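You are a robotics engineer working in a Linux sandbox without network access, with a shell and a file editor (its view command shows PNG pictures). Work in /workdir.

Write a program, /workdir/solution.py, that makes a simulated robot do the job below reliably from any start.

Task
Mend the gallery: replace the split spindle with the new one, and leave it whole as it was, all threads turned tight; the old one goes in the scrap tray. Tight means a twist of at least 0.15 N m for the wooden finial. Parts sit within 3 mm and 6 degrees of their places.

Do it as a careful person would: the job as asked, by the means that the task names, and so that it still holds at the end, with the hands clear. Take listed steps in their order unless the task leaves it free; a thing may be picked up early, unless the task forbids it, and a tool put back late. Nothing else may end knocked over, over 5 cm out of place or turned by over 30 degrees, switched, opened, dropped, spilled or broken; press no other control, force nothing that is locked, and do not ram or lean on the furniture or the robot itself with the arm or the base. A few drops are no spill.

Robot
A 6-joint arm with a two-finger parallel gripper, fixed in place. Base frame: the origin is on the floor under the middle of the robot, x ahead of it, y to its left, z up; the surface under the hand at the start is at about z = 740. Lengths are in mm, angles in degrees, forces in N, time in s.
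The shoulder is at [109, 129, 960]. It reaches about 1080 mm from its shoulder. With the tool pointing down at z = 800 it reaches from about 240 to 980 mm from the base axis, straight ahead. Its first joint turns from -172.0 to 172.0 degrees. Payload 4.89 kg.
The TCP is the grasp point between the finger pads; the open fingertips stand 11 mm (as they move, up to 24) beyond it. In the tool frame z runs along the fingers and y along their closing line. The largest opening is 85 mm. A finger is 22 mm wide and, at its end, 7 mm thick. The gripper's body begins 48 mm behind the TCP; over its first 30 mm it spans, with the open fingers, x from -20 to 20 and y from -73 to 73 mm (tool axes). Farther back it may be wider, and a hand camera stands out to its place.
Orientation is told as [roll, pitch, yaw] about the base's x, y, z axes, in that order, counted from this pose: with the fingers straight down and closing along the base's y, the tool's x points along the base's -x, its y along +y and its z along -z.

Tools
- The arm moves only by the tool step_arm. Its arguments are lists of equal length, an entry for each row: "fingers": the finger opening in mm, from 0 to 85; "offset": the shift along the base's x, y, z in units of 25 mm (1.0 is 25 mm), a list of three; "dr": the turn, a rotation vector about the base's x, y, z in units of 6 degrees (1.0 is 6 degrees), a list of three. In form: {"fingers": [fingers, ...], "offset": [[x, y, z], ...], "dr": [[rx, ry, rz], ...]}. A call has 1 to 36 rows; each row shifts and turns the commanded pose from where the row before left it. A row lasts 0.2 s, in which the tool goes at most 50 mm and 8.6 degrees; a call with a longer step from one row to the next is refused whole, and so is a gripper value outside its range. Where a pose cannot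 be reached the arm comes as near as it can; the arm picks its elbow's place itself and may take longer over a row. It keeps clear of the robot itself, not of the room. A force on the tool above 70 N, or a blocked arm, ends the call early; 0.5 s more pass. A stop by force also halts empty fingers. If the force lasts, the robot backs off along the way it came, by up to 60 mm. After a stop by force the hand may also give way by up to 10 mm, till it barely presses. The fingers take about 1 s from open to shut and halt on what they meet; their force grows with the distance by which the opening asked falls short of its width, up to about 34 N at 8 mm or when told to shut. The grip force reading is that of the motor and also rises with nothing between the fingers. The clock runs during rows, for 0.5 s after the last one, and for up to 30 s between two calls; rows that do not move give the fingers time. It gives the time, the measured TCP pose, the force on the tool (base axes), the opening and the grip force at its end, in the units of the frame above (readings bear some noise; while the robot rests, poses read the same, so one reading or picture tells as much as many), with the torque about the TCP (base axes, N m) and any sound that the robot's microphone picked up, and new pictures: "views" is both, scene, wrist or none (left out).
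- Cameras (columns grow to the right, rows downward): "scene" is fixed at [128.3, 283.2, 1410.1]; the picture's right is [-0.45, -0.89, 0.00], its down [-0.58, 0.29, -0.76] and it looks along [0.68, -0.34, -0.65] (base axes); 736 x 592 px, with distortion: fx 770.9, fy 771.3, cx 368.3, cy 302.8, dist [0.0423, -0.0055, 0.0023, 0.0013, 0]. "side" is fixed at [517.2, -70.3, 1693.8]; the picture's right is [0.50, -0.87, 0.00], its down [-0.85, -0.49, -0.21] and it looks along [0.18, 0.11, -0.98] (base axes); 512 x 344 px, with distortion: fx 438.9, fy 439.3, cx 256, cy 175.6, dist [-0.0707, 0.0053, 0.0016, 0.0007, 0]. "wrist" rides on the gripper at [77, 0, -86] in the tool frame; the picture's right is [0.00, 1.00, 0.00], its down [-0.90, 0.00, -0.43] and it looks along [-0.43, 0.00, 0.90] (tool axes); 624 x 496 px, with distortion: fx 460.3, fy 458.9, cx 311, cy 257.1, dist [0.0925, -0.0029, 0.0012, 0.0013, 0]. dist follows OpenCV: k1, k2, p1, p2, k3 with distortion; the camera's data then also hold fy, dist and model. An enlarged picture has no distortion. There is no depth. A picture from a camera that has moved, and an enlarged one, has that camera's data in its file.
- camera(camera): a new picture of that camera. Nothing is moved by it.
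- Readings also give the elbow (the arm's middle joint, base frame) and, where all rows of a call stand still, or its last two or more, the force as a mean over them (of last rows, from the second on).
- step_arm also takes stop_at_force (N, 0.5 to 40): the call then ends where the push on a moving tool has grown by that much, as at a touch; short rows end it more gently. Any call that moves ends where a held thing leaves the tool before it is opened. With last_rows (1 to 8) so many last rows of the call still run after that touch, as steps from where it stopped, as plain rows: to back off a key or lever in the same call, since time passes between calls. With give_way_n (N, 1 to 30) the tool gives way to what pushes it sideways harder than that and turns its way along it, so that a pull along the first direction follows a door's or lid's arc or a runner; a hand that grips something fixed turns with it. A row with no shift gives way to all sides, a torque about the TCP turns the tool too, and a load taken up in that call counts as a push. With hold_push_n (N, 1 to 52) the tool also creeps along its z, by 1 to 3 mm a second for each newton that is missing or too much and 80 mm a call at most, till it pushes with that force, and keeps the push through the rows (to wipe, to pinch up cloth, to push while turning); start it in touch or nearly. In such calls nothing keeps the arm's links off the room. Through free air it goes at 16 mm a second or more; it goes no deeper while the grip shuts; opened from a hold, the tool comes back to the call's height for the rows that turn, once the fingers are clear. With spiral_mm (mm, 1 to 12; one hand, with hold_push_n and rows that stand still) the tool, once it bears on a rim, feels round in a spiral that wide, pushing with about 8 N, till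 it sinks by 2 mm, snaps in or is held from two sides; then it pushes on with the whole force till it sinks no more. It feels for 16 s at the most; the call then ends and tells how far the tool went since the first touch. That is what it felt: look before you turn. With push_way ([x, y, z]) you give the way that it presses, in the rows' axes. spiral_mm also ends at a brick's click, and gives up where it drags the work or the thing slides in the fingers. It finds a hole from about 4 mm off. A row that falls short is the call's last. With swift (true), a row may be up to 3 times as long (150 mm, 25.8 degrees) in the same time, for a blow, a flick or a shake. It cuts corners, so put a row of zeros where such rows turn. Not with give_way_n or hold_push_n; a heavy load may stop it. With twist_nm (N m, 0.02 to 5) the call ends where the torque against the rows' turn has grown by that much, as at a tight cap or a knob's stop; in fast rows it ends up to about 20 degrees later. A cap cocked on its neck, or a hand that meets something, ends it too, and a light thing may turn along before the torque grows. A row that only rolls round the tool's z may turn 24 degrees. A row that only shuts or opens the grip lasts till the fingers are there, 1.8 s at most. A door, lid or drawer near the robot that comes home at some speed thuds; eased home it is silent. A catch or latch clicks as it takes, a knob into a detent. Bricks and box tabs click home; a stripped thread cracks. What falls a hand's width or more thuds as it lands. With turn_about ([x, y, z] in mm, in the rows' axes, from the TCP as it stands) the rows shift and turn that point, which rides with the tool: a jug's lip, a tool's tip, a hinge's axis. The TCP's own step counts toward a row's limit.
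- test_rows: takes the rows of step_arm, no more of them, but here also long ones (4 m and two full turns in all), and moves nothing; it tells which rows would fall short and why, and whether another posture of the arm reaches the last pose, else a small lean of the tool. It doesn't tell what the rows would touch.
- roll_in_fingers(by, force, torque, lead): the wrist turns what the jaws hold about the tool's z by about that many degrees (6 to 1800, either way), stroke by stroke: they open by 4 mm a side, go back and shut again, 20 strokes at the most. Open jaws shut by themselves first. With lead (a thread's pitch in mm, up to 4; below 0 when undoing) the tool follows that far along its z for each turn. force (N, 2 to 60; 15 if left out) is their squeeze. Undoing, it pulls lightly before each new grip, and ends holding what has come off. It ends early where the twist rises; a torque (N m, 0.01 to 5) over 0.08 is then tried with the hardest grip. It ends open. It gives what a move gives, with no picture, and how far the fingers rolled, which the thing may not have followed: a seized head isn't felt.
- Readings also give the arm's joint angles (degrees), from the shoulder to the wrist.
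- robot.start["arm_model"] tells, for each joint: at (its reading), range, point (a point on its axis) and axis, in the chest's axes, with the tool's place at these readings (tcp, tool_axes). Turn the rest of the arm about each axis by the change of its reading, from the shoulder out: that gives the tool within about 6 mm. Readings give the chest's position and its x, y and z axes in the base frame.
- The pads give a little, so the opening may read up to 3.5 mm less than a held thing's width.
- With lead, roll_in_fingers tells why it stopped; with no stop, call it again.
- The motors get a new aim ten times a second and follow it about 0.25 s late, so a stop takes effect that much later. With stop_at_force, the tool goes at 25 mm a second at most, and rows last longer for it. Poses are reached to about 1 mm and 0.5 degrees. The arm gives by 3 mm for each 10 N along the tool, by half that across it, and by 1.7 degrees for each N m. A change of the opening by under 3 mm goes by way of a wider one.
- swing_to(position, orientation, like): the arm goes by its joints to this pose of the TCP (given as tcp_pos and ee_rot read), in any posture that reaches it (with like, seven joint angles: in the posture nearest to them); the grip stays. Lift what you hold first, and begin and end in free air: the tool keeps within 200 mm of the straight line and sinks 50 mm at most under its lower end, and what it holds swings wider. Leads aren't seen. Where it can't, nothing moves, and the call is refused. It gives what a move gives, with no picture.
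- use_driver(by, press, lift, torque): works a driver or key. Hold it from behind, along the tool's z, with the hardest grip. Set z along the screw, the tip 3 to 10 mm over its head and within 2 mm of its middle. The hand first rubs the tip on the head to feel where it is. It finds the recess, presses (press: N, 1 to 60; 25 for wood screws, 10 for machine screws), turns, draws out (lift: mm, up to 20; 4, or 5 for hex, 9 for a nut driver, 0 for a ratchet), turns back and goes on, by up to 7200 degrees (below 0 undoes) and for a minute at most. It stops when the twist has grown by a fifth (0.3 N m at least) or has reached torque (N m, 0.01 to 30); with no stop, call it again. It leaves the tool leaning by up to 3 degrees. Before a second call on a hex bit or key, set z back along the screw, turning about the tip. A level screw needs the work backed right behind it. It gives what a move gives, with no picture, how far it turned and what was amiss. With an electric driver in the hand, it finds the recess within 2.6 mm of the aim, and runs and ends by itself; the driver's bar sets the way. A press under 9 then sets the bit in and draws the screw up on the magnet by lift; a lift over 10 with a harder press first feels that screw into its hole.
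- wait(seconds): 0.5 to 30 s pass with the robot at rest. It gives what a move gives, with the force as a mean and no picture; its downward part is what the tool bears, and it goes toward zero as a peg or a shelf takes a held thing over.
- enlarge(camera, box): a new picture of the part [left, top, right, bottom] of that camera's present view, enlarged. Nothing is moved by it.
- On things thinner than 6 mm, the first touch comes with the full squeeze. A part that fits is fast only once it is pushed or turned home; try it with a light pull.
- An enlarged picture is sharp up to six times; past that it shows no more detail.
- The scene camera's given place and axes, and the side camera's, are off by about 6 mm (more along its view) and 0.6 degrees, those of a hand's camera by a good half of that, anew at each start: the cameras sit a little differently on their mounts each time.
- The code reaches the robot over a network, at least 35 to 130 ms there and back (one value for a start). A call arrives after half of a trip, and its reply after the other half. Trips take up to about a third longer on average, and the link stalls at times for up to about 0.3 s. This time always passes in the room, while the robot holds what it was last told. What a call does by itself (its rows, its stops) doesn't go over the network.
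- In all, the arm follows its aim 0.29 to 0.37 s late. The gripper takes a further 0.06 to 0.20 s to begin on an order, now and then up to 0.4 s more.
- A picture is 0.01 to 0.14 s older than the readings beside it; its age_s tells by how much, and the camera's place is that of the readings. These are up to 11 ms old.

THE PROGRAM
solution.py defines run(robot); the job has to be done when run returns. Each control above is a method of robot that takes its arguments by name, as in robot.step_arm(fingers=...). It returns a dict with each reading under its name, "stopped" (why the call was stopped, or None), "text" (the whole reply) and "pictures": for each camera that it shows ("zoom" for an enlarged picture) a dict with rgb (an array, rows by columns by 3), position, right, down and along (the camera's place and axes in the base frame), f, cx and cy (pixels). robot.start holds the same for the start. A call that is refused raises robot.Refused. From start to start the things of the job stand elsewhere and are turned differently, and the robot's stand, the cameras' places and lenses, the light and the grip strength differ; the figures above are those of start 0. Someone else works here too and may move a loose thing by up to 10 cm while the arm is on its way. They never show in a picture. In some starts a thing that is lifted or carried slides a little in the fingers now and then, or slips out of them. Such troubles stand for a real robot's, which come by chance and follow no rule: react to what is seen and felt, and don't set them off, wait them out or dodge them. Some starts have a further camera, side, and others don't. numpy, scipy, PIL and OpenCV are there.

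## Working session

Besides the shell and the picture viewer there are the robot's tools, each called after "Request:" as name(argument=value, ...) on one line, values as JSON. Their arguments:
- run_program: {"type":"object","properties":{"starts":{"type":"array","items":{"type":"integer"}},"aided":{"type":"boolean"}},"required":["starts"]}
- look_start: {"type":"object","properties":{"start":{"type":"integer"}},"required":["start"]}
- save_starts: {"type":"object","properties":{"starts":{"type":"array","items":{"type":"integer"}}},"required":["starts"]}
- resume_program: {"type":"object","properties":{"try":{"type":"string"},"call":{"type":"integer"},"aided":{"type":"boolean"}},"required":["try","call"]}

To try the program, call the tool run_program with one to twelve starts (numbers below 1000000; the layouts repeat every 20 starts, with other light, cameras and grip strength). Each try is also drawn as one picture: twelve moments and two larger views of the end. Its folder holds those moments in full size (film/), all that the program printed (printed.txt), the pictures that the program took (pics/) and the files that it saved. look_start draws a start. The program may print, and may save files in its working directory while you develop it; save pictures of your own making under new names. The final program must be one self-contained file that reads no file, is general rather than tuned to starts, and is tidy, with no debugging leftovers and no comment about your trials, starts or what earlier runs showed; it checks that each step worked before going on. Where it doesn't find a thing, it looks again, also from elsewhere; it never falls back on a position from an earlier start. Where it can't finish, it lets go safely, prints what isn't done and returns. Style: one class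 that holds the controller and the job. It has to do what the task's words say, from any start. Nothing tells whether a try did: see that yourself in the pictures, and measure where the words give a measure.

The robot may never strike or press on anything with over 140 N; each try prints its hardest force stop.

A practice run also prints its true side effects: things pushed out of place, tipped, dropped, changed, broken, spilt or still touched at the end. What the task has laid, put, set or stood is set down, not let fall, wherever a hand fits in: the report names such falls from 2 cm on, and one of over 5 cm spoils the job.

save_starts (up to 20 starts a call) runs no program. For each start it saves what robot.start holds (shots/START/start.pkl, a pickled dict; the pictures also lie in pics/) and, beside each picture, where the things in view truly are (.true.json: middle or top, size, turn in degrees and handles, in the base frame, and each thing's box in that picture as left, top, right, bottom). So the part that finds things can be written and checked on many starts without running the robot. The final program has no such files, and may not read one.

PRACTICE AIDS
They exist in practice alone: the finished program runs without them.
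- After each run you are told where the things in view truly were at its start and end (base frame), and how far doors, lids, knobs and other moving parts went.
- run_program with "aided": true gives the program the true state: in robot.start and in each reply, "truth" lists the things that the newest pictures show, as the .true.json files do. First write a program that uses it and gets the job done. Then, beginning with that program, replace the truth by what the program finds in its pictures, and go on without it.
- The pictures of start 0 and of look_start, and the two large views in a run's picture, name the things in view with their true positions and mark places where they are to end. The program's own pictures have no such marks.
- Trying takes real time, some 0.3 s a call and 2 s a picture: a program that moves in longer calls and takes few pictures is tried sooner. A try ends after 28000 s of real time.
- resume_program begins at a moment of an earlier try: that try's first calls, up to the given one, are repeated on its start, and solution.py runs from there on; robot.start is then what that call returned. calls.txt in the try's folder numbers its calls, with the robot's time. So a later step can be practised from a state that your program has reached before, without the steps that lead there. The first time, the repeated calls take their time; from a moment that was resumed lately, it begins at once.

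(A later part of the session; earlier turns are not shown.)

```bash
cd /workdir && cat src/e_job.py
```

```text
    # ---- finding things

    def rough_gallery(self):
        """The gallery's place from the fixed cameras, or else from a sweep with the wrist camera."""
        centres, yaws = around((0, 0, TABLE_Z), 1100, 8), np.arange(0, 180, 4)
        start = self.aim.copy()
        for turn in (0, 30, -30, 60, -60, 90, -90):
            hand = pose(yaw=turn) @ start
            if not in_reach(self.shoulder, hand):
                continue
            self.move(hand, rest=1)
            frame, quality = max((find_gallery(view, centres, yaws) for view in [*self.fixed_views(), self.look()]),
                                 key=lambda item: item[1])
            if quality > 0.55:
                return frame
        raise RuntimeError("the gallery is not to be seen")

    def survey(self):
        """Find the gallery, calibrate the wrist camera on it and note what stands around."""
        self.fingers = 85.0
        self.rise(max(TABLE_Z + 335 - self.aim[2, 3], 1.0), 45)
        rough = self.rough_gallery()
        views = []
        for hand in SURVEY:
            if in_reach(self.shoulder, rough @ hand):
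                self.move(rough @ hand, rest=1)
                views.append(self.look())
                if len(views) == 1:
                    rough, quality = find_gallery(views[0], around(rough[:3, 3], 60, 3),
                                                  bearing(rough[:, 0]) + np.arange(-6, 7, 2))
                    if quality < 0.4:
                        raise RuntimeError("the gallery is not where it seemed to be")
        camera = views[0].pose
        gallery, share = fit(views, GALLERY, rough, (10, 10, 3, 0, 0, 2), (24, 12, 6, 3, 2.5),
                             mount_spread=(5, 5, 10, 0.6, 0.6, 0.6))
        if share < 0.7:
            raise RuntimeError("the views of the gallery disagree")
        self.mount = self.mount @ inv(camera) @ views[0].pose
        self.gallery = gallery
        self.take_stock(self.split_slot(views))
        self.table = self.map_table(views + list(self.views_of([apply(gallery, (250, -100, 0))], 300)))
        self.find_spare()
        self.find_tray()

    def spindle_shades(self, views):
        """How light each slot's spindle is, compared with the others."""
        shades = []
        for x in SLOTS:
            points = apply(self.gallery, lattice((x - 3.5, x + 3.5), [0], SLOT_Z + np.r_[26:44:2, 66:74:2]))
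            values = np.concatenate([sample(np.where(view.hidden, np.nan, view.light), project(view, points), np.nan)
                                     for view in views if view.pose[2, 2] > -0.6])
            shades.append(np.nanmedian(values))
        return np.array(shades) - np.median(shades)

    def split_slot(self, views):
        shades = self.spindle_shades(views)
        if not shades.min() < -0.4:
            raise RuntimeError("no spindle looks split")
        return SLOTS[shades.argmin()]

    def take_stock(self, slot):
        gallery = self.gallery
        self.finials = [new_part(f"{side} finial", FINIAL, gallery @ pose((x, 0, FINIAL_Z)))
                        for side, x in zip(("left", "right"), POSTS)]
        self.rail = new_part("hand rail", RAIL, gallery @ pose((0, 0, RAIL_Z)))
        self.old = new_part("split spindle", SPINDLE, gallery @ pose((slot, 0, SLOT_Z)), dark=True)
        self.new = new_part("new spindle", SPINDLE, self.old.home)
        self.new.state = "lost"
        self.parts = self.finials + [self.rail, self.old, self.new]
        sound = [placed(SPINDLE, pose((x, 0, SLOT_Z))) for x in SLOTS if x != slot]
        self.fixed_wood = placed(FRAME + sum(sound, []), gallery)
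        self.fixtures = [bounds(shape, gallery) for shape in sound + [
            block((-156, 156), (-42, 42), (0, 10)), block((-146, 146), (-19, 19), (0, 30)),
            *(block((x - 11, x + 11), (-11, 11), (0, RAIL_Z)) for x in POSTS),
            *(block((x - 3, x + 3), (-3, 3), (0, STUD_TOP)) for x in POSTS)]]
        # The leaflet leans back behind the gallery; the hand keeps out of the room that it may take.
        self.behind = [bounds(block((-500, 600), (0, 300), (0, 300)), gallery @ pose((0, 45, 0), roll=-26))]

    def map_table(self, views):
        """The outline of the table in front of the gallery, and which of its cells are bare."""
        xs, ys = np.arange(-400, 600, 5.0), np.arange(-400, 60, 5.0)
        points = apply(self.gallery, lattice(xs, ys, [0]))
        bare = np.any([sample(bare_table(view, self.gallery, True), project(view, points)) > 0.9
                       for view in views if view.pose[2, 2] < -0.7], 0).reshape(len(xs), len(ys))
        wide = cv2.morphologyEx(bare.astype(np.uint8), cv2.MORPH_OPEN, np.ones((8, 8), np.uint8))
        if wide.sum() < 200:
            raise RuntimeError("no free table is to be seen")
        return cv2.convexHull(points[wide.ravel() > 0, :2].astype(np.float32))

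    def find_spare(self):
        self.locate(self.new, self.sweep(self.hand()[:3, 3]))
        x, y, z = self.new.pose[:3, 3]
        if tilt_of(self.new.pose) < 12:
            self.fixtures.append(bounds(block((-28, 28), (-28, 28), (0, z - TABLE_Z + TENON)),
                                        pose((x, y, TABLE_Z), bearing(self.gallery[:, 0]))))

    def find_tray(self):
        """Look for the tray where it was, then where the fixed cameras suggest, then everywhere."""
        def places():
            if self.tray is not None:
                yield self.tray[:3, 3]
            for view in self.fixed_views():
                yield find_tray(view, self.gallery)[0][:3, 3]
            yield from self.sweep(self.hand()[:3, 3])

        for point in places():
            for _ in range(2):
                view = next(self.views_of([point], 260), None)
                if view is None:
                    break
                frame, quality = find_tray(self.look_past_load(view), self.gallery)
                if quality < 0.42:
                    break
                if norm(frame[:3, 3] - point) < 45:
                    self.tray = frame
                    return
                point = frame[:3, 3]
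        raise RuntimeError("the scrap tray is not to be seen")

    def locate(self, part, places=None):
        """Find a loose part: above its last known place first, then all over the work place."""
        last = apply(part.pose, middle(part.shape))
        others = self.wood_around(part)
        if part.state == "loose" and self.measure(part, part.pose, others):
            return
        part.state = "lost"
        for view in self.views_of(places or [last] + self.sweep(last), 290):
            for guess in spot(view, part, others)[:2]:
                if self.measure(part, guess, others):
                    return
        raise RuntimeError(f"the {part.name} is not to be seen")

    def measure(self, part, guess, others):
        """Fit a part to two views from above a guess; True if it is there."""
        views = list(self.views_of([apply(guess, middle(part.shape))], 200, (45, -45)))
        if len(views) < 2:
            return False
        best = (0.0, None)
        for start in [guess] + spot(views[1], part, others)[:1]:
            frame, share = fit(views, part.shape, start, (8, 8, 8, 8, 8, 8), (10, 6, 3, 2.5), others)
            quality = min(overlap(view, part.shape, frame, others, wood_of(view, part)) for view in views)
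            best = max(best, (min(share, quality), frame), key=lambda item: item[0])
        quality, frame = best
        if quality < 0.6 or apply(frame, middle(part.shape))[2] < TABLE_Z:
            return False
        if tilt_of(frame) < 5:
            frame = fit(views, part.shape, pose(frame[:3, 3], bearing(frame[:, 0])), (3, 3, 2, 0, 0, 2),
                        (3, 2.5), others)[0]
        part.pose, part.state = frame, "loose"
        return True

    # ---- taking and setting down

    def come_down(self, hand, opening):
        """Bring the open fingers round a part, the last stretch by feel."""
        self.fingers = min(self.fingers, 85.0)
        self.travel(shifted(hand, 45 * UP))
        self.set_fingers(opening)
        self.move(shifted(hand, 25 * UP), 10)
        self.move(hand, 5, stop_at_force=8)

    def close_on(self, part):
        self.set_fingers(0)
        if self.reading["grasp_force"] < 15:
            self.set_fingers(0)
        if abs(self.reading["opening"] - part.width) > 3.5:
            self.set_fingers(part.width + 13)
            raise RuntimeError(f"the fingers missed the {part.name}")

    def hold(self, part, grip):
        self.held, self.in_hand, part.state = part, inv(grip), "held"

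    def pick(self, part):
        opening = part.width + 13
        boxes = self.obstacles(but=part)
        options = [(min(self.clearance(shifted(frame @ grip, lift * UP), opening, boxes + room)
                        for lift in (0, 20, 45)), frame, grip)
                   for room in (self.behind, []) for frame, grip in grips(part)]
        gap, frame, grip = next((item for item in options if item[0] > 6), max(options, key=lambda item: item[0]))
        if gap <= 0:
            raise RuntimeError(f"there is no room to take the {part.name}")
        self.come_down(frame @ grip, opening)
        self.close_on(part)
        felt = inv(frame) @ self.hand()
        grip = grip.copy()
        grip[[0, 2], 3] = felt[[0, 2], 3]
        self.hold(part, grip)
        self.rise(TENON + 5 if part.shape is SPINDLE else 25, 4, stop_at_force=15)

    def let_go(self):
        part, self.held = self.held, None
        part.state = "loose"
        self.set_fingers(part.width + 13)
        self.rise(45, 12)

    def parking_places(self, part, grip, boxes):
        """Poses at which a part can rest in front of the gallery with room for the hand, the best first."""
        facing, home = bearing(self.gallery[:, 0]), apply(inv(self.gallery), part.home[:3, 3])
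        if part.shape is RAIL:
            facing += 180 * round(wrap(bearing(part.pose[:, 0]) - facing) / 180)
            turns = [(pose(yaw=facing + turn), abs(turn)) for turn in range(-90, 91, 10)]
        elif tilt_of(grip) > 70:
            turns = [(pose((0, 0, part.radius), facing - 90 + turn, 90), abs(turn)) for turn in (0, 45, -45)]
        else:
            turns = [(pose(yaw=facing + 90 + turn), abs(turn) / 9) for turn in (0, 45, -45, 90, -90)]
        spots = lattice(np.arange(-160, 400, 10), np.arange(-180, -50, 10), [0])
        costs = np.abs(spots[:, 0] - home[0]) / 2 + np.abs(spots[:, 1] + 105)
        ranked = sorted((cost + extra, k, n) for k, cost in enumerate(costs) for n, (_, extra) in enumerate(turns))
        tray = [bounds(block(*((-size, size) for size in TRAY_SIZE)), self.tray)]
        for _, k, n in ranked:
            frame = shifted(turns[n][0], apply(self.gallery, spots[k]))
            points = apply(frame, part.filling)
            margin = 8 if part.shape is RAIL else 25
            if (all(cv2.pointPolygonTest(self.table, corner.tolist(), True) > margin
                    for corner in apply(frame, corners_of(part.shape))[:, :2])
                    and distance(points, boxes + tray + self.behind) > 14
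                    and all(self.clearance(shifted(frame @ grip, lift * UP), part.width + 13, boxes + self.behind) > 10
                            for lift in (0, 45))):
                yield frame

    def park(self, part):
        """Set the held part down on a free bit of table."""
        grip = inv(self.in_hand)
        boxes = self.obstacles()
        if part is not self.rail and self.rail.state == "placed" and self.new.state != "placed":
            held, self.held = self.held, None
            kept = next(self.parking_places(self.rail, pose((0, 0, 24)), self.obstacles(but=self.rail)), None)
            self.held = held
            if kept is not None:
                boxes.append(bounds(block((-130, 130), (-32, 32), (0, 14)), kept))
        for _ in range(4):
            frame = next(self.parking_places(part, grip, boxes), None)
            if frame is None:
                break
            self.travel(shifted(frame @ grip, 70 * UP), rest=1)
            view = self.look_past_load(self.look())
            pixels = project(view, apply(frame, part.filling) * (1, 1, 0) + (0, 0, TABLE_Z))
            seen = sample(view.hidden, pixels, 1) == 0
            if not seen.any() or sample(bare_table(view, self.gallery, False), pixels[seen]).mean() > 0.7:
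                self.move(shifted(frame @ grip, 16 * UP), 15)
                if self.touch(24, 3) and self.hand()[2, 3] < (frame @ grip)[2, 3] + 12:
                    return self.let_go()
                self.rise(50)
            self.find_tray()
            boxes = self.obstacles() + [bounds(part.shape, frame)]
        raise RuntimeError(f"there is no place to set the {part.name} down")

    def fetch(self, part):
        """Get a part into the hand, held so that it can go where it belongs."""
        for _ in range(4):
            if part.state == "placed" and part.shape is FINIAL:
                return self.unscrew(part)
            if part.state != "held":
                if part.state != "placed":
                    self.locate(part)
                self.pick(part)
            grip = inv(self.in_hand)
            if part.shape is FINIAL:
                ready = tilt_of(grip) < 3 and norm(grip[:2, 3]) < 1.5
            else:
                ready = part is not self.new or tilt_of(grip) < 55
            if ready:
                return None
            self.park(part)
        raise RuntimeError(f"the {part.name} can't be taken the right way")

    # ---- the threads

    def over_post(self, finial, height, roll):
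        return hand_at(self.shoulder, finial.home[:3, 3] + height * UP, UP, roll)

    def comes_free(self):
        """Pull lightly on the gripped finial; if the thread holds it, go back."""
        start = self.aim.copy()
        for lift in (3, 2, 2, 3):
            self.send([shifted(self.aim, lift * UP)] * 3)
            if self.force()[2] < -3.5:
                self.move(start, 5)
                return False
        return True

    def strong_roll(self, **options):
        reply = self.robot.roll_in_fingers(**options)
        self.fingers = float(np.clip(reply["opening"], 0, 85))
        self.note(reply, 0.5, np.ones(6, bool))
        return reply["stopped"] or ""

    def unscrew(self, finial):
        height = 29 + THREAD_TURNS * THREAD_PITCH
        start = self.over_post(finial, height, STROKE / 2)
        self.come_down(start, 36)
        turns = 0.0
        for _ in range(14):
            self.close_on(finial)
            before = self.hand()[2, 3]
            self.roll(STROKE)
            followed = self.hand()[2, 3] - before > 0.4 * THREAD_PITCH
            if self.comes_free():
                self.hold(finial, pose((0, 0, 29)))
                return self.rise(12, 6)
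            turns += followed * STROKE / 360
            self.set_fingers(36)
            if turns == 0:
                self.roll(-STROKE / 2)
                self.strong_roll(by=-60, force=60, lead=-THREAD_PITCH)
                self.set_fingers(36)
                self.move(start)
            else:
                self.roll(-STROKE)
        raise RuntimeError(f"the {finial.name} doesn't come off")

    def start_thread(self, finial):
        """Set the held finial on its stud and turn it until the thread holds it."""
        height = inv(self.in_hand)[2, 3]
        above = self.over_post(finial, height + STUD_TOP - FINIAL_Z + 8, -STROKE / 2)
        self.travel(shifted(above, 10 * UP))
        for _ in range(3):
            self.move(above, 4)
            if not self.touch(15, 4):
                raise RuntimeError(f"the {finial.name} found no stud")
            self.press(6, 3)
            if self.hand()[2, 3] > above[2, 3] - 16:
                self.roll(-STROKE + 20, 20, hold_push_n=5)
                if not self.comes_free():
                    self.held, finial.state, finial.pose = None, "placed", finial.home
                    return
            self.rise(8, 4)
        self.park(finial)
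        raise RuntimeError(f"the thread of the {finial.name} doesn't catch")

    def screw_on(self, finial):
        self.fetch(finial)
        self.start_thread(finial)
        start = self.over_post(finial, 29 + THREAD_TURNS * THREAD_PITCH, -STROKE / 2)
        for _ in range(10):
            self.set_fingers(36)
            self.roll(roll_of(self.shoulder, self.aim) + STROKE / 2)
            if norm(self.aim[:3, 3] - start[:3, 3]) > 0.3:
                self.move(start, 2)
            self.close_on(finial)
            if self.roll(-STROKE, twist_nm=0.08):
                break
        self.set_fingers(36)
        self.roll(roll_of(self.shoulder, self.aim))
        self.move(self.over_post(finial, 30, 0), 3)
        if not any("twist" in self.strong_roll(by=360, force=20, torque=TIGHT, lead=THREAD_PITCH) for _ in range(3)):
            raise RuntimeError(f"the {finial.name} doesn't come tight")
        self.set_fingers(40)
        self.rise(45, 15)
        self.check_home(finial)

    # ---- the steps

    def front_views(self, xs):
        return [self.look_from(self.gallery @ pose((x, -100, 150), 90, -45)) for x in xs]

    def check_home(self, part):
        """See that a part sits in its place in the gallery."""
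        x = apply(inv(self.gallery), part.home[:3, 3])[0]
        views = self.front_views((-70, 70) if part.shape is RAIL else (x - 40, x + 40))
        frame, share = fit(views, part.shape, part.home, (3, 3, 4, 0, 3, 0), (12, 6, 3, 2.5),
                           self.wood_around(part), self.gallery)
        corners = corners_of(part.shape)
        off = apply(frame, corners) - apply(part.home, corners)
        if share < 0.5 or norm(off, axis=1).max() > 3 or off[:, 2].max() > 1.5:
            if part.shape is not FINIAL:
                part.state = "lost"
            raise RuntimeError(f"the {part.name} doesn't sit in its place")
        part.pose, part.state = part.home, "placed"

    def take_off(self, part):
        self.fetch(part)
        self.park(part)

    def scrap(self, part):
        """Lay the split spindle in the tray."""
        self.fetch(part)
        self.find_tray()
        grip, boxes = inv(self.in_hand), self.obstacles() + self.behind
        front, options = bearing(-self.gallery[:, 1]), []
        for turn in (-90, 90):
            for skew in (0, 12, -12, 24, -24):
                for back in (0, 10, -10):
                    for pitch in (90, 75):
                        yaw = bearing(self.tray[:, 0]) + turn + skew
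                        frame = pose(self.tray[:3, 3], yaw, pitch) @ pose((0, 0, -46 - back))
                        low = apply(frame, part.filling)[:, 2].min()
                        frame = shifted(frame, (TABLE_Z + TRAY_FLOOR + 5 - low) * UP)
                        gap = min(self.clearance(shifted(frame @ grip, lift * UP), part.width + 13, boxes)
                                  for lift in (0, 25, 50))
                        options.append((min(gap, 12) - abs(wrap(yaw - front)) / 90 - (90 - pitch) / 3, gap, frame))
        _, gap, frame = max(options, key=lambda item: item[0])
        if gap <= 0:
            raise RuntimeError("there is no room to reach into the tray")
        self.travel(shifted(frame @ grip, 45 * UP))
        self.move(shifted(frame @ grip, 25 * UP), 10)
        if not self.touch(40, 3) or self.hand()[2, 3] > (frame @ grip)[2, 3] + 8:
            raise RuntimeError("the tray's floor is not where it was seen")
        self.let_go()
        self.locate(part)
        self.find_tray()
        ends = apply(inv(self.tray) @ part.pose, [(0, 0, 0), (0, 0, 92)])
        if np.any(np.abs(ends) > TRAY_SIZE):
            raise RuntimeError("the split spindle isn't in the tray")

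    def put_home(self, part):
        """Set the new spindle in its hole, or the hand rail on its studs."""
        self.fetch(part)
        grip, boxes = inv(self.in_hand), self.obstacles(but=part) + self.behind
        depth = TENON if part.shape is SPINDLE else STUD_TOP - RAIL_Z
        if part.shape is SPINDLE:
            turns = (90, 75, 105, 0, 180)
        else:
            turns = sorted((0, 180), key=lambda turn: abs(wrap(bearing(part.home[:, 0]) + turn - bearing(part.pose[:, 0]))))
        hand = next((hand for hand in (part.home @ pose(yaw=turn) @ grip for turn in turns)
                     if in_reach(self.shoulder, hand)
                     and distance(hand_points(self.shoulder, hand, part.width + 13), boxes) > 0), None)
        if hand is None:
            raise RuntimeError(f"there is no room to set the {part.name} in")
        self.travel(shifted(hand, (depth + 18) * UP))
        for spiral in (3, 5, 7):
            self.move(shifted(hand, (depth + 8) * UP), 4)
            self.touch(depth + 16, 5)
            for _ in range(2):
                self.press(8, spiral)
                if self.hand()[2, 3] < hand[2, 3] + 2:
                    self.let_go()
                    return self.check_home(part)
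            self.rise(hand[2, 3] + depth + 8 - self.aim[2, 3], 4)
        self.rise(15)
        raise RuntimeError(f"the {part.name} doesn't go in")

    # ---- the whole

    def back_off(self):
        """After a trouble: free the fingers if they carry nothing, and go up a little."""
        try:
            if self.held is None:
                self.set_fingers(min(max(self.reading["opening"] + 12, 26), 85))
            self.rise(40, 5, stop_at_force=20)
        except (RuntimeError, self.robot.Refused) as trouble:
            print(f"While backing off: {trouble}")

    def attempt(self, name, step, *arguments):
        for _ in range(5):
            try:
                step(*arguments)
                return True
            except (RuntimeError, self.robot.Refused) as trouble:
                print(f"{name}: {trouble}")
                self.back_off()
        return False

    def withdraw(self):
        if self.held is not None:
            self.park(self.held)
        self.look_from(self.gallery @ SURVEY[0])

    def mend(self):
        if not self.attempt("Find the things", self.survey):
            print("Not done: nothing was changed, as the things weren't found.")
            return
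        steps = [(f"take off the {part.name}", self.take_off, part) for part in self.finials + [self.rail]]
        steps += [("lay the split spindle in the tray", self.scrap, self.old),
                  ("set the new spindle in", self.put_home, self.new),
                  ("put the hand rail back", self.put_home, self.rail)]
        steps += [(f"screw on the {part.name}", self.screw_on, part) for part in self.finials]
        while steps and self.attempt(*steps[0]):
            steps.pop(0)
        self.attempt("Withdraw", self.withdraw)
        print("Not done: " + "; ".join(step[0] for step in steps) if steps else "The gallery is mended.")


def run(robot):
    GalleryMender(robot).mend()
```

```bash
cd /workdir && cat dev/debug.py dev/lib.py; ls runs | tail -20
```

```text
# ---- development hooks
import pickle, time, traceback
np.set_printoptions(suppress=True, precision=1, linewidth=200)
def _loc(m,T):
    if m.gallery is None: return T[:3,3].round(1)
    L=inv(m.gallery)@T
    return f"{L[:3,3].round(1)} y{bearing(L[:,0]):.1f} t{tilt_of(L):.1f}"
def _wrap(name,show=None):
    f=getattr(GalleryMender,name)
    def g(m,*a,**k):
        d=getattr(m,'_d',0); m._d=d+1
        nm=[getattr(x,'name',x if isinstance(x,(int,float,str)) else '') for x in a]
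        t=time.process_time()
        try:
            r=f(m,*a,**k)
        except Exception as e:
            print(' '*d+f"!{name}{nm} t={m.reading['time']} call={getattr(m,'_n',0)} hand={_loc(m,m.hand())} o={m.reading['opening']} F={m.force()} {e!r}"); raise
        finally: m._d=d
        print(' '*d+f"{name}{nm} t={m.reading['time']} call={getattr(m,'_n',0)} hand={_loc(m,m.hand())} o={m.reading['opening']} F={m.force()} r={str(r)[:60] if r is not None else ''} {show(m,*a) if show else ''} cpu={time.process_time()-t:.1f}")
        return r
    setattr(GalleryMender,name,g)
_pp=lambda m,p,*a: f"pose={_loc(m,p.pose)} {p.state}"
for n in 'touch press comes_free strong_roll let_go unscrew start_thread screw_on scrap put_home park'.split(): _wrap(n)
for n in 'measure locate pick check_home'.split(): _wrap(n,_pp)
_wrap('find_tray',lambda m:_loc(m,m.tray))
_wrap('survey',lambda m:f"G={m.gallery[:3,3]} {bearing(m.gallery[:,0]):.2f} mount={m.mount[:3,3]} table={apply(inv(m.gallery),np.c_[m.table[:,0],np.full(len(m.table),740)]).min(0)}")
_roll=GalleryMender.roll
def roll(m,by,*a,**k):
    z=m.hand()[2,3]; r=_roll(m,by,*a,**k)
    if m.fingers==0: print(f"     roll {by:.0f} dz={m.hand()[2,3]-z:.1f} F={m.force()} T={m.reading['ft_torque'][2]} j6={m.reading['joint angles'][6]} {(r or '')[:60]}")
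    return r
GalleryMender.roll=roll
_fit=fit
def fit(views,shape,start,spread,*a,**k):
    r=_fit(views,shape,start,spread,*a,**k)
    if len(views)>1: print(f"      fit share={r[1]:.2f} moved={apply(r[0],middle(shape))-apply(start,middle(shape))} turn={turn_between(start,r[0])}")
    return r
class _Robot:
    def __init__(s,r): s._r=r; s.start=r.start; s.Refused=r.Refused; s.m=None; s.k=0; s.truth=None
    def __getattr__(s,n):
        f=getattr(s._r,n)
        def g(**k):
            s.m._n=getattr(s.m,'_n',0)+1
            r=f(**k)
            if n=='camera':
                m=s.m; p=dict(r['pictures'][k['camera']]); rgb=p.pop('rgb')
                name=f"v{m._n:03d}"; cv2.imwrite(name+'.png',rgb[:,:,::-1])
                st={a:b for a,b in vars(m).items() if a!='robot'}
                st=dict(st,parts=[dict(vars(q),shape=None,filling=None) for q in m.parts],held=m.held and m.held.name,finials=None,rail=None,old=None,new=None,fixed_wood=None)
                pickle.dump((p,k['camera'],st,r.get('truth')),open(name+'.pkl','wb'))
                if r.get('truth') and m.held is not None:
                    c=apply(m.held.pose,middle(m.held.shape))
                    T=[t for t in r['truth'] if 'centre' in t and norm(np.array(t['centre'])-c)<20]
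                    for t in T: print('      held truth',t['name'],(np.array(t['centre'])-c)@m.hand()[:3,:3],t['tilt'],round(tilt_of(m.held.pose)))
            elif r.get('stopped') and 'as much as was asked' not in r['stopped']: print('      STOP',n,r['stopped'][:150])
            if 'sound' in r or 'heard' in r.get('text',''): print('      SOUND',[l for l in r['text'].split('\n') if 'sound' in l or 'heard' in l])
            return r
        return g
def run(robot):
    r=_Robot(robot); r.m=GalleryMender(r); r.m.mend()
import sys,glob,json,pickle,types,time,os
import numpy as np, cv2
src=''.join(open(f).read() for f in sorted(glob.glob('/workdir/src/[a-z]_*.py')))
S=types.ModuleType('S'); exec(compile(src,'S','exec'),S.__dict__)
np.set_printoptions(suppress=True,precision=2,linewidth=170)
def truth(s):
    al=[]
    for f in glob.glob(f'/workdir/shots/{s%20}/pics/*.true.json')+glob.glob(f'/workdir/shots/{s%20+20}/pics/*.true.json'): al+=json.load(open(f))['things']
    rail=[t for t in al if t['name']=='gallery hand rail'][0]
    R=S.pose(yaw=rail['yaw']); ab=S.apply(S.inv(R),rail['centre'])
    ab=np.array([round((ab[0]-20)/50)*50+20,round((ab[1]-5)/50)*50+5,740])
    G=R@S.pose(ab)
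    t=[t for t in al if t['name']=='scrap tray' and 'top' in t][0]
    return G,S.pose(t['top'][:2]+[740],t['yaw'])
def draw(view,shape,frame,scale=1,img=None,col=(0,255,0)):
    im=np.clip(view.rgb[:,:,::-1]*1.4,0,255).astype(np.uint8).copy() if img is None else img
    if img is None: im=cv2.resize(im,None,fx=scale,fy=scale,interpolation=cv2.INTER_CUBIC)
    p,n=S.outline(view,shape,frame,view.hidden)
    for q in S.project(view,S.apply(frame,p)):
        cv2.circle(im,tuple(np.round(((q+.5)*scale-.5)*8).astype(int).tolist()),4,col,-1,shift=3)
    return im
def grid(ims,nc,out='/workdir/m.png'):
    H=max(i.shape[0] for i in ims);W=max(i.shape[1] for i in ims)
    M=np.zeros((H*((len(ims)+nc-1)//nc),W*nc,3),np.uint8)
    for k,i in enumerate(ims): M[k//nc*H:k//nc*H+i.shape[0],k%nc*W:k%nc*W+i.shape[1]]=i
    cv2.imwrite(out,M)
def load_views(d):
    out,pics=pickle.load(open(d+'/views.pkl','rb')); V=[]
    for p,h,o in out:
        M0=S.inv(out[0][1])@S.camera_of(out[0][0]); v=S.make_view(p,h@M0); v.hidden|=S.silhouette(v,S.finger_shape(o),h); v.hand=h; V.append(v)
    return V
def six(T):
    from scipy.spatial.transform import Rotation
    return np.concatenate([T[:3,3],Rotation.from_matrix(T[:3,:3]).as_rotvec(degrees=True)])
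002_start0
003_start0
004_start0
005_start0
006_start0
007_start0
008_start0
009_start0
010_start0
011_start0
012_start0
014_start0
014_start11
014_start15
014_start6
015_start0
015_start16
015_start6
015_start9
```

```bash
cd /workdir && for s in 0 6; do echo == $s; cut -c1-260 runs/015_start$s/printed.txt | head -90; done; ls runs/015_start9
```

```text
== 0
      fit share=0.94 moved=[2.6 2.5 0.7] turn=[ 0.  0. -0.]
      fit share=0.31 moved=[-2.  -7.  -1.2] turn=[-2.1 -1.2 -1.4]
      fit share=0.33 moved=[-1.  -3.9  7.6] turn=[-1.8  0.1  2.8]
  measure['new spindle', '', ''] t=35.0 call=26 hand=[236.5  56.1 201.3] y90.1 t15.0 o=85.0 F=[ 0.   0.2 -0.6] r=False pose=[-36.  -0.  17.] y0.0 t0.0 lost cpu=0.5
      fit share=0.34 moved=[-14.7  -1.5   4.2] turn=[ 0.6 -0.1  3. ]
      fit share=0.32 moved=[-0.1 -1.5  2.8] turn=[2.3 1.1 0.6]
  measure['new spindle', '', ''] t=38.8 call=30 hand=[237.4  57.4 199.8] y90.1 t15.0 o=85.0 F=[-0.1 -1.2  0.3] r=False pose=[-36.  -0.  17.] y0.0 t0.0 lost cpu=0.5
      fit share=0.34 moved=[-5.  -8.6 -5.8] turn=[0.3 0.4 0.3]
      fit share=0.35 moved=[ 1.5 -4.   4.4] turn=[2.9 3.1 0.1]
  measure['new spindle', '', ''] t=47.2 call=38 hand=[236.4 100.8 199. ] y89.8 t0.2 o=85.0 F=[ 0.1 -0.2 -0.4] r=False pose=[-36.  -0.  17.] y0.0 t0.0 lost cpu=0.5
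      fit share=0.00 moved=[0. 0. 0.] turn=[0. 0. 0.]
      fit share=0.27 moved=[-0.1 -0.8  4.7] turn=[ 3.9  3.1 -0.4]
  measure['new spindle', '', ''] t=50.9 call=42 hand=[240.2 105.4 198.1] y90.3 t0.2 o=85.0 F=[-0.6 -0.6 -0.6] r=False pose=[-36.  -0.  17.] y0.0 t0.0 lost cpu=0.5
 !locate['new spindle', ''] t=50.9 call=42 hand=[240.2 105.4 198.1] y90.3 t0.2 o=85.0 F=[-0.6 -0.6 -0.6] RuntimeError('no free way for the hand')
!survey[] t=50.9 call=42 hand=[240.2 105.4 198.1] y90.3 t0.2 o=85.0 F=[-0.6 -0.6 -0.6] RuntimeError('no free way for the hand')
Find the things: no free way for the hand
!survey[] t=56.2 call=45 hand=[235.9 104.4 281.7] y90.3 t0.5 o=85.0 F=[-0.2  1.4  0.1] RuntimeError('a move fell short: None')
Find the things: a move fell short: None
While backing off: a move fell short: None
!survey[] t=59.6 call=48 hand=[232.5  99.3 304.4] y90.3 t1.0 o=85.0 F=[0.8 0.3 0.1] RuntimeError('a move fell short: None')
Find the things: a move fell short: None
While backing off: a move fell short: None
!survey[] t=62.8 call=51 hand=[230.4  96.2 321.5] y90.3 t1.9 o=85.0 F=[-0.3  0.1  0.5] RuntimeError('a move fell short: None')
Find the things: a move fell short: None
While backing off: a move fell short: None
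!survey[] t=66.2 call=54 hand=[228.5  94.4 332.8] y90.4 t2.3 o=85.0 F=[-0.1 -0.9  0.5] RuntimeError('the gallery is not to be seen')
Find the things: the gallery is not to be seen
While backing off: a move fell short: None
Not done: nothing was changed, as the things weren't found.
== 6
      fit share=0.93 moved=[-1.7  3.5  0.3] turn=[ 0.   0.  -0.2]
  measure['new spindle', '', ''] t=34.5 call=24 hand=[ 93.2 103.  201. ] y89.9 t29.9 o=85.3 F=[ 0.1 -0.1  0.3] r=False pose=[-36.   0.  17.] y-0.0 t0.0 lost cpu=0.1
  measure['new spindle', '', ''] t=35.6 call=26 hand=[101.7  98.7 200.4] y89.9 t29.9 o=85.3 F=[ 0.   0.7 -0.1] r=False pose=[-36.   0.  17.] y-0.0 t0.0 lost cpu=0.1
      fit share=0.28 moved=[3.7 0.8 3.4] turn=[ 0.3 -0.2 -0.9]
      fit share=0.40 moved=[-6.2  4.7  5.3] turn=[ 0.5 -0.4 -0.7]
  measure['new spindle', '', ''] t=44.2 call=34 hand=[124.   73.5 201. ] y58.6 t29.9 o=85.3 F=[-0.5  0.3  0.3] r=False pose=[-36.   0.  17.] y-0.0 t0.0 lost cpu=0.5
      fit share=0.49 moved=[ 1.4 -2.1  3.4] turn=[ 0.5  1.  -2.2]
      fit share=0.42 moved=[-6.9  4.9  4.6] turn=[-0.1 -0.3 -0.2]
  measure['new spindle', '', ''] t=48.5 call=38 hand=[124.2  70.3 201. ] y58.1 t30.1 o=85.3 F=[-0.4  0.9  0.3] r=False pose=[-36.   0.  17.] y-0.0 t0.0 lost cpu=0.5
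  measure['new spindle', '', ''] t=51.8 call=41 hand=[222.6 -70.9 290.4] y45.2 t14.9 o=85.3 F=[ 0.  -0.5  0. ] r=False pose=[-36.   0.  17.] y-0.0 t0.0 lost cpu=0.0
  measure['new spindle', '', ''] t=51.8 call=41 hand=[222.6 -70.9 290.4] y45.2 t14.9 o=85.3 F=[ 0.  -0.5  0. ] r=False pose=[-36.   0.  17.] y-0.0 t0.0 lost cpu=0.0
      fit share=0.51 moved=[ 0.6  2.4 10. ] turn=[-0.2  2.6 -2.5]
      fit share=0.44 moved=[-2.5 -2.3 -1.2] turn=[-9.3  0.4  3.3]
  measure['new spindle', '', ''] t=59.6 call=48 hand=[119.5  60.8 200.6] y58.2 t30.1 o=85.3 F=[-0.2  0.2 -0.1] r=False pose=[-36.   0.  17.] y-0.0 t0.0 lost cpu=0.5
      fit share=0.49 moved=[4.4 3.2 9. ] turn=[ 0.7  3.3 -1.3]
      fit share=0.45 moved=[-1.5 -2.1 -1.2] turn=[-6.8  0.5  3.8]
  measure['new spindle', '', ''] t=64.0 call=52 hand=[119.6  61.3 200.2] y58.2 t30.1 o=85.3 F=[-0.1  0.   0.2] r=False pose=[-36.   0.  17.] y-0.0 t0.0 lost cpu=0.5
      fit share=1.00 moved=[ 0.5  0.5 -0.5] turn=[ 0.5 -0.  -1.3]
      fit share=1.00 moved=[ 0.   0.1 -0.5] turn=[ 0.4  0.  -1.7]
      fit share=0.98 moved=[ 0.  -0.5  0. ] turn=[ 0.   0.  -0.1]
  measure['new spindle', '', ''] t=72.9 call=60 hand=[-114.9 -118.8  201.4] y90.1 t0.1 o=85.3 F=[0.4 0.8 0. ] r=True pose=[-159.6 -120.1    7.2] y-1.3 t0.0 loose cpu=0.4
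 locate['new spindle', ''] t=72.9 call=60 hand=[-114.9 -118.8  201.4] y90.1 t0.1 o=85.3 F=[0.4 0.8 0. ] r= pose=[-159.6 -120.1    7.2] y-1.3 t0.0 loose cpu=4.0
 find_tray[] t=78.4 call=64 hand=[ 204.6 -114.   262.9] y44.2 t0.1 o=85.3 F=[0.1 1.5 0.7] r= [240.  -68.5   0. ] y0.2 t0.0 cpu=1.1
survey[] t=78.4 call=64 hand=[ 204.6 -114.   262.9] y44.2 t0.1 o=85.3 F=[0.1 1.5 0.7] r= G=[470.4 704.7 740.3] -0.19 mount=[-77.    0.2  86.6] table=[-220.  -205.    -0.3] cpu=8.4
     roll 334 dz=0.6 F=[-2.8 -1.  -0.1] T=0.0 j6=-167.2 
 comes_free[] t=97.1 call=73 hand=[-110.    -0.   150.6] y-135.8 t0.4 o=23.0 F=[-4.8 -1.9  0.8] r=False  cpu=0.0
     roll 334 dz=0.5 F=[-4.6 -1.5  2.8] T=-0.01 j6=-166.9 
 comes_free[] t=110.5 call=80 hand=[-110.    -0.2  151. ] y-136.1 t0.4 o=23.6 F=[-4.3  3.7  0.6] r=False  cpu=0.0
     roll 334 dz=1.0 F=[-2.   2.6  2. ] T=-0.01 j6=-166.9 
 comes_free[] t=123.7 call=87 hand=[-109.8    0.1  152.1] y-135.9 t0.1 o=23.7 F=[-2.7  1.8  2.1] r=False  cpu=0.0
     roll 334 dz=0.7 F=[-6.  -1.1  2.5] T=-0.01 j6=-167.0 
 comes_free[] t=136.8 call=94 hand=[-110.1   -0.   152.3] y-135.9 t0.1 o=23.7 F=[-2.2  0.5  2.2] r=False  cpu=0.0
     roll 334 dz=0.9 F=[-3.7 -1.9  4.6] T=-0.02 j6=-167.0 
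 comes_free[] t=149.9 call=101 hand=[-110.2   -0.1  152.4] y-135.9 t0.1 o=24.2 F=[-4.6 -2.2  4.7] r=False  cpu=0.0
     roll 334 dz=0.7 F=[-5.2 -1.1  3.3] T=0.0 j6=-166.9 
 comes_free[] t=162.1 call=107 hand=[-109.7    0.2  151.4] y-136.0 t0.1 o=23.6 F=[-2.5  2.  -0.1] r=False  cpu=0.0
     roll 334 dz=0.4 F=[-2.8  4.3  1.9] T=-0.02 j6=-167.3 
 comes_free[] t=176.6 call=115 hand=[-108.6   -1.   160.3] y-135.9 t0.2 o=23.6 F=[ 0.   0.  -0.1] r=True  cpu=0.0
unscrew['left finial'] t=177.8 call=116 hand=[-108.5   -0.9  172.2] y-135.9 t0.2 o=23.6 F=[ 0.4  0.4 -0.3] r=  cpu=0.2
!park['left finial'] t=177.8 call=116 hand=[-108.5   -0.9  172.2] y-135.9 t0.2 o=23.6 F=[ 0.4  0.4 -0.3] RuntimeError('no free way for the hand')
take off the left finial: no free way for the hand
!park['left finial'] t=182.4 call=117 hand=[-108.8    0.3  211.1] y-135.9 t0.2 o=23.6 F=[-0.6  0.5 -0.1] RuntimeError('no free way for the hand')
take off the left finial: no free way for the hand
!park['left finial'] t=186.4 call=118 hand=[-107.9   -0.5  252.4] y-135.9 t0.2 o=23.6 F=[ 0.2 -0.9 -1. ] RuntimeError('no free way for the hand')
take off the left finial: no free way for the hand
!park['left finial'] t=190.9 call=119 hand=[-107.6    0.2  291.9] y-135.9 t0.2 o=23.6 F=[-0.2  0.5  0.5] RuntimeError('no free way for the hand')
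take off the left finial: no free way for the hand
!park['left finial'] t=194.6 call=120 hand=[-108.1   -0.5  332.2] y-135.9 t0.2 o=23.6 F=[0.7 0.5 0.1] RuntimeError('no free way for the hand')
take off the left finial: no free way for the hand
!park['left finial'] t=199.1 call=121 hand=[-108.3    0.1  371.9] y-135.9 t0.2 o=23.6 F=[-1.  -0.5 -0.7] RuntimeError('no free way for the hand')
Withdraw: no free way for the hand
!park['left finial'] t=203.1 call=122 hand=[-108.8   -0.5  409.8] y-135.9 t0.2 o=23.6 F=[ 0.1 -0.4 -0.7] RuntimeError('no free way for the hand')
Withdraw: no free way for the hand
!park['left finial'] t=207.5 call=123 hand=[-108.6   -0.5  450.6] y-135.9 t0.2 o=23.6 F=[ 0.3 -0.5 -0.1] RuntimeError('no free way for the hand')
Withdraw: no free way for the hand
While backing off: a move fell short: None
!park['left finial'] t=211.5 call=124 hand=[-108.4   -1.8  471.2] y-135.9 t0.5 o=23.3 F=[-0.2  0.8  0.1] RuntimeError('no free way for the hand')
Withdraw: no free way for the hand
While backing off: a move fell short: None
!park['left finial'] t=214.6 call=125 hand=[-109.6   -3.   475.2] y-135.9 t0.7 o=23.3 F=[0.5 0.8 0.1] RuntimeError('no free way for the hand')
Withdraw: no free way for the hand
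While backing off: a move fell short: None
Not done: take off the left finial; take off the right finial; take off the hand rail; lay the split spindle in the tray; set the new spindle in; put the hand rail back; screw on the left finial; screw on the right finial
calls.txt
film
film.png
pics
printed.txt
solution.py
v003.pkl
v003.png
v004.pkl
v004.png
v005.pkl
v005.png
v007.pkl
v007.png
v009.pkl
v009.png
v011.pkl
v011.png
v013.pkl
v013.png
v015.pkl
v015.png
v018.pkl
v018.png
v021.pkl
v021.png
v023.pkl
v023.png
v025.pkl
v025.png
v027.pkl
v027.png
v029.pkl
v029.png
v032.pkl
v032.png
v034.pkl
v034.png
v035.pkl
v035.png
v038.pkl
v038.png
v090.pkl
v090.png
v150.pkl
v150.png
v165.pkl
v165.png
v180.pkl
v180.png
v189.pkl
v189.png
v191.pkl
v191.png
v194.pkl
v194.png
v196.pkl
v196.png
v198.pkl
v198.png
v200.pkl
v200.png
v203.pkl
v203.png
v205.pkl
v205.png
v207.pkl
v207.png
v209.pkl
v209.png
v212.pkl
v212.png
v214.pkl
v214.png
v216.pkl
v216.png
```

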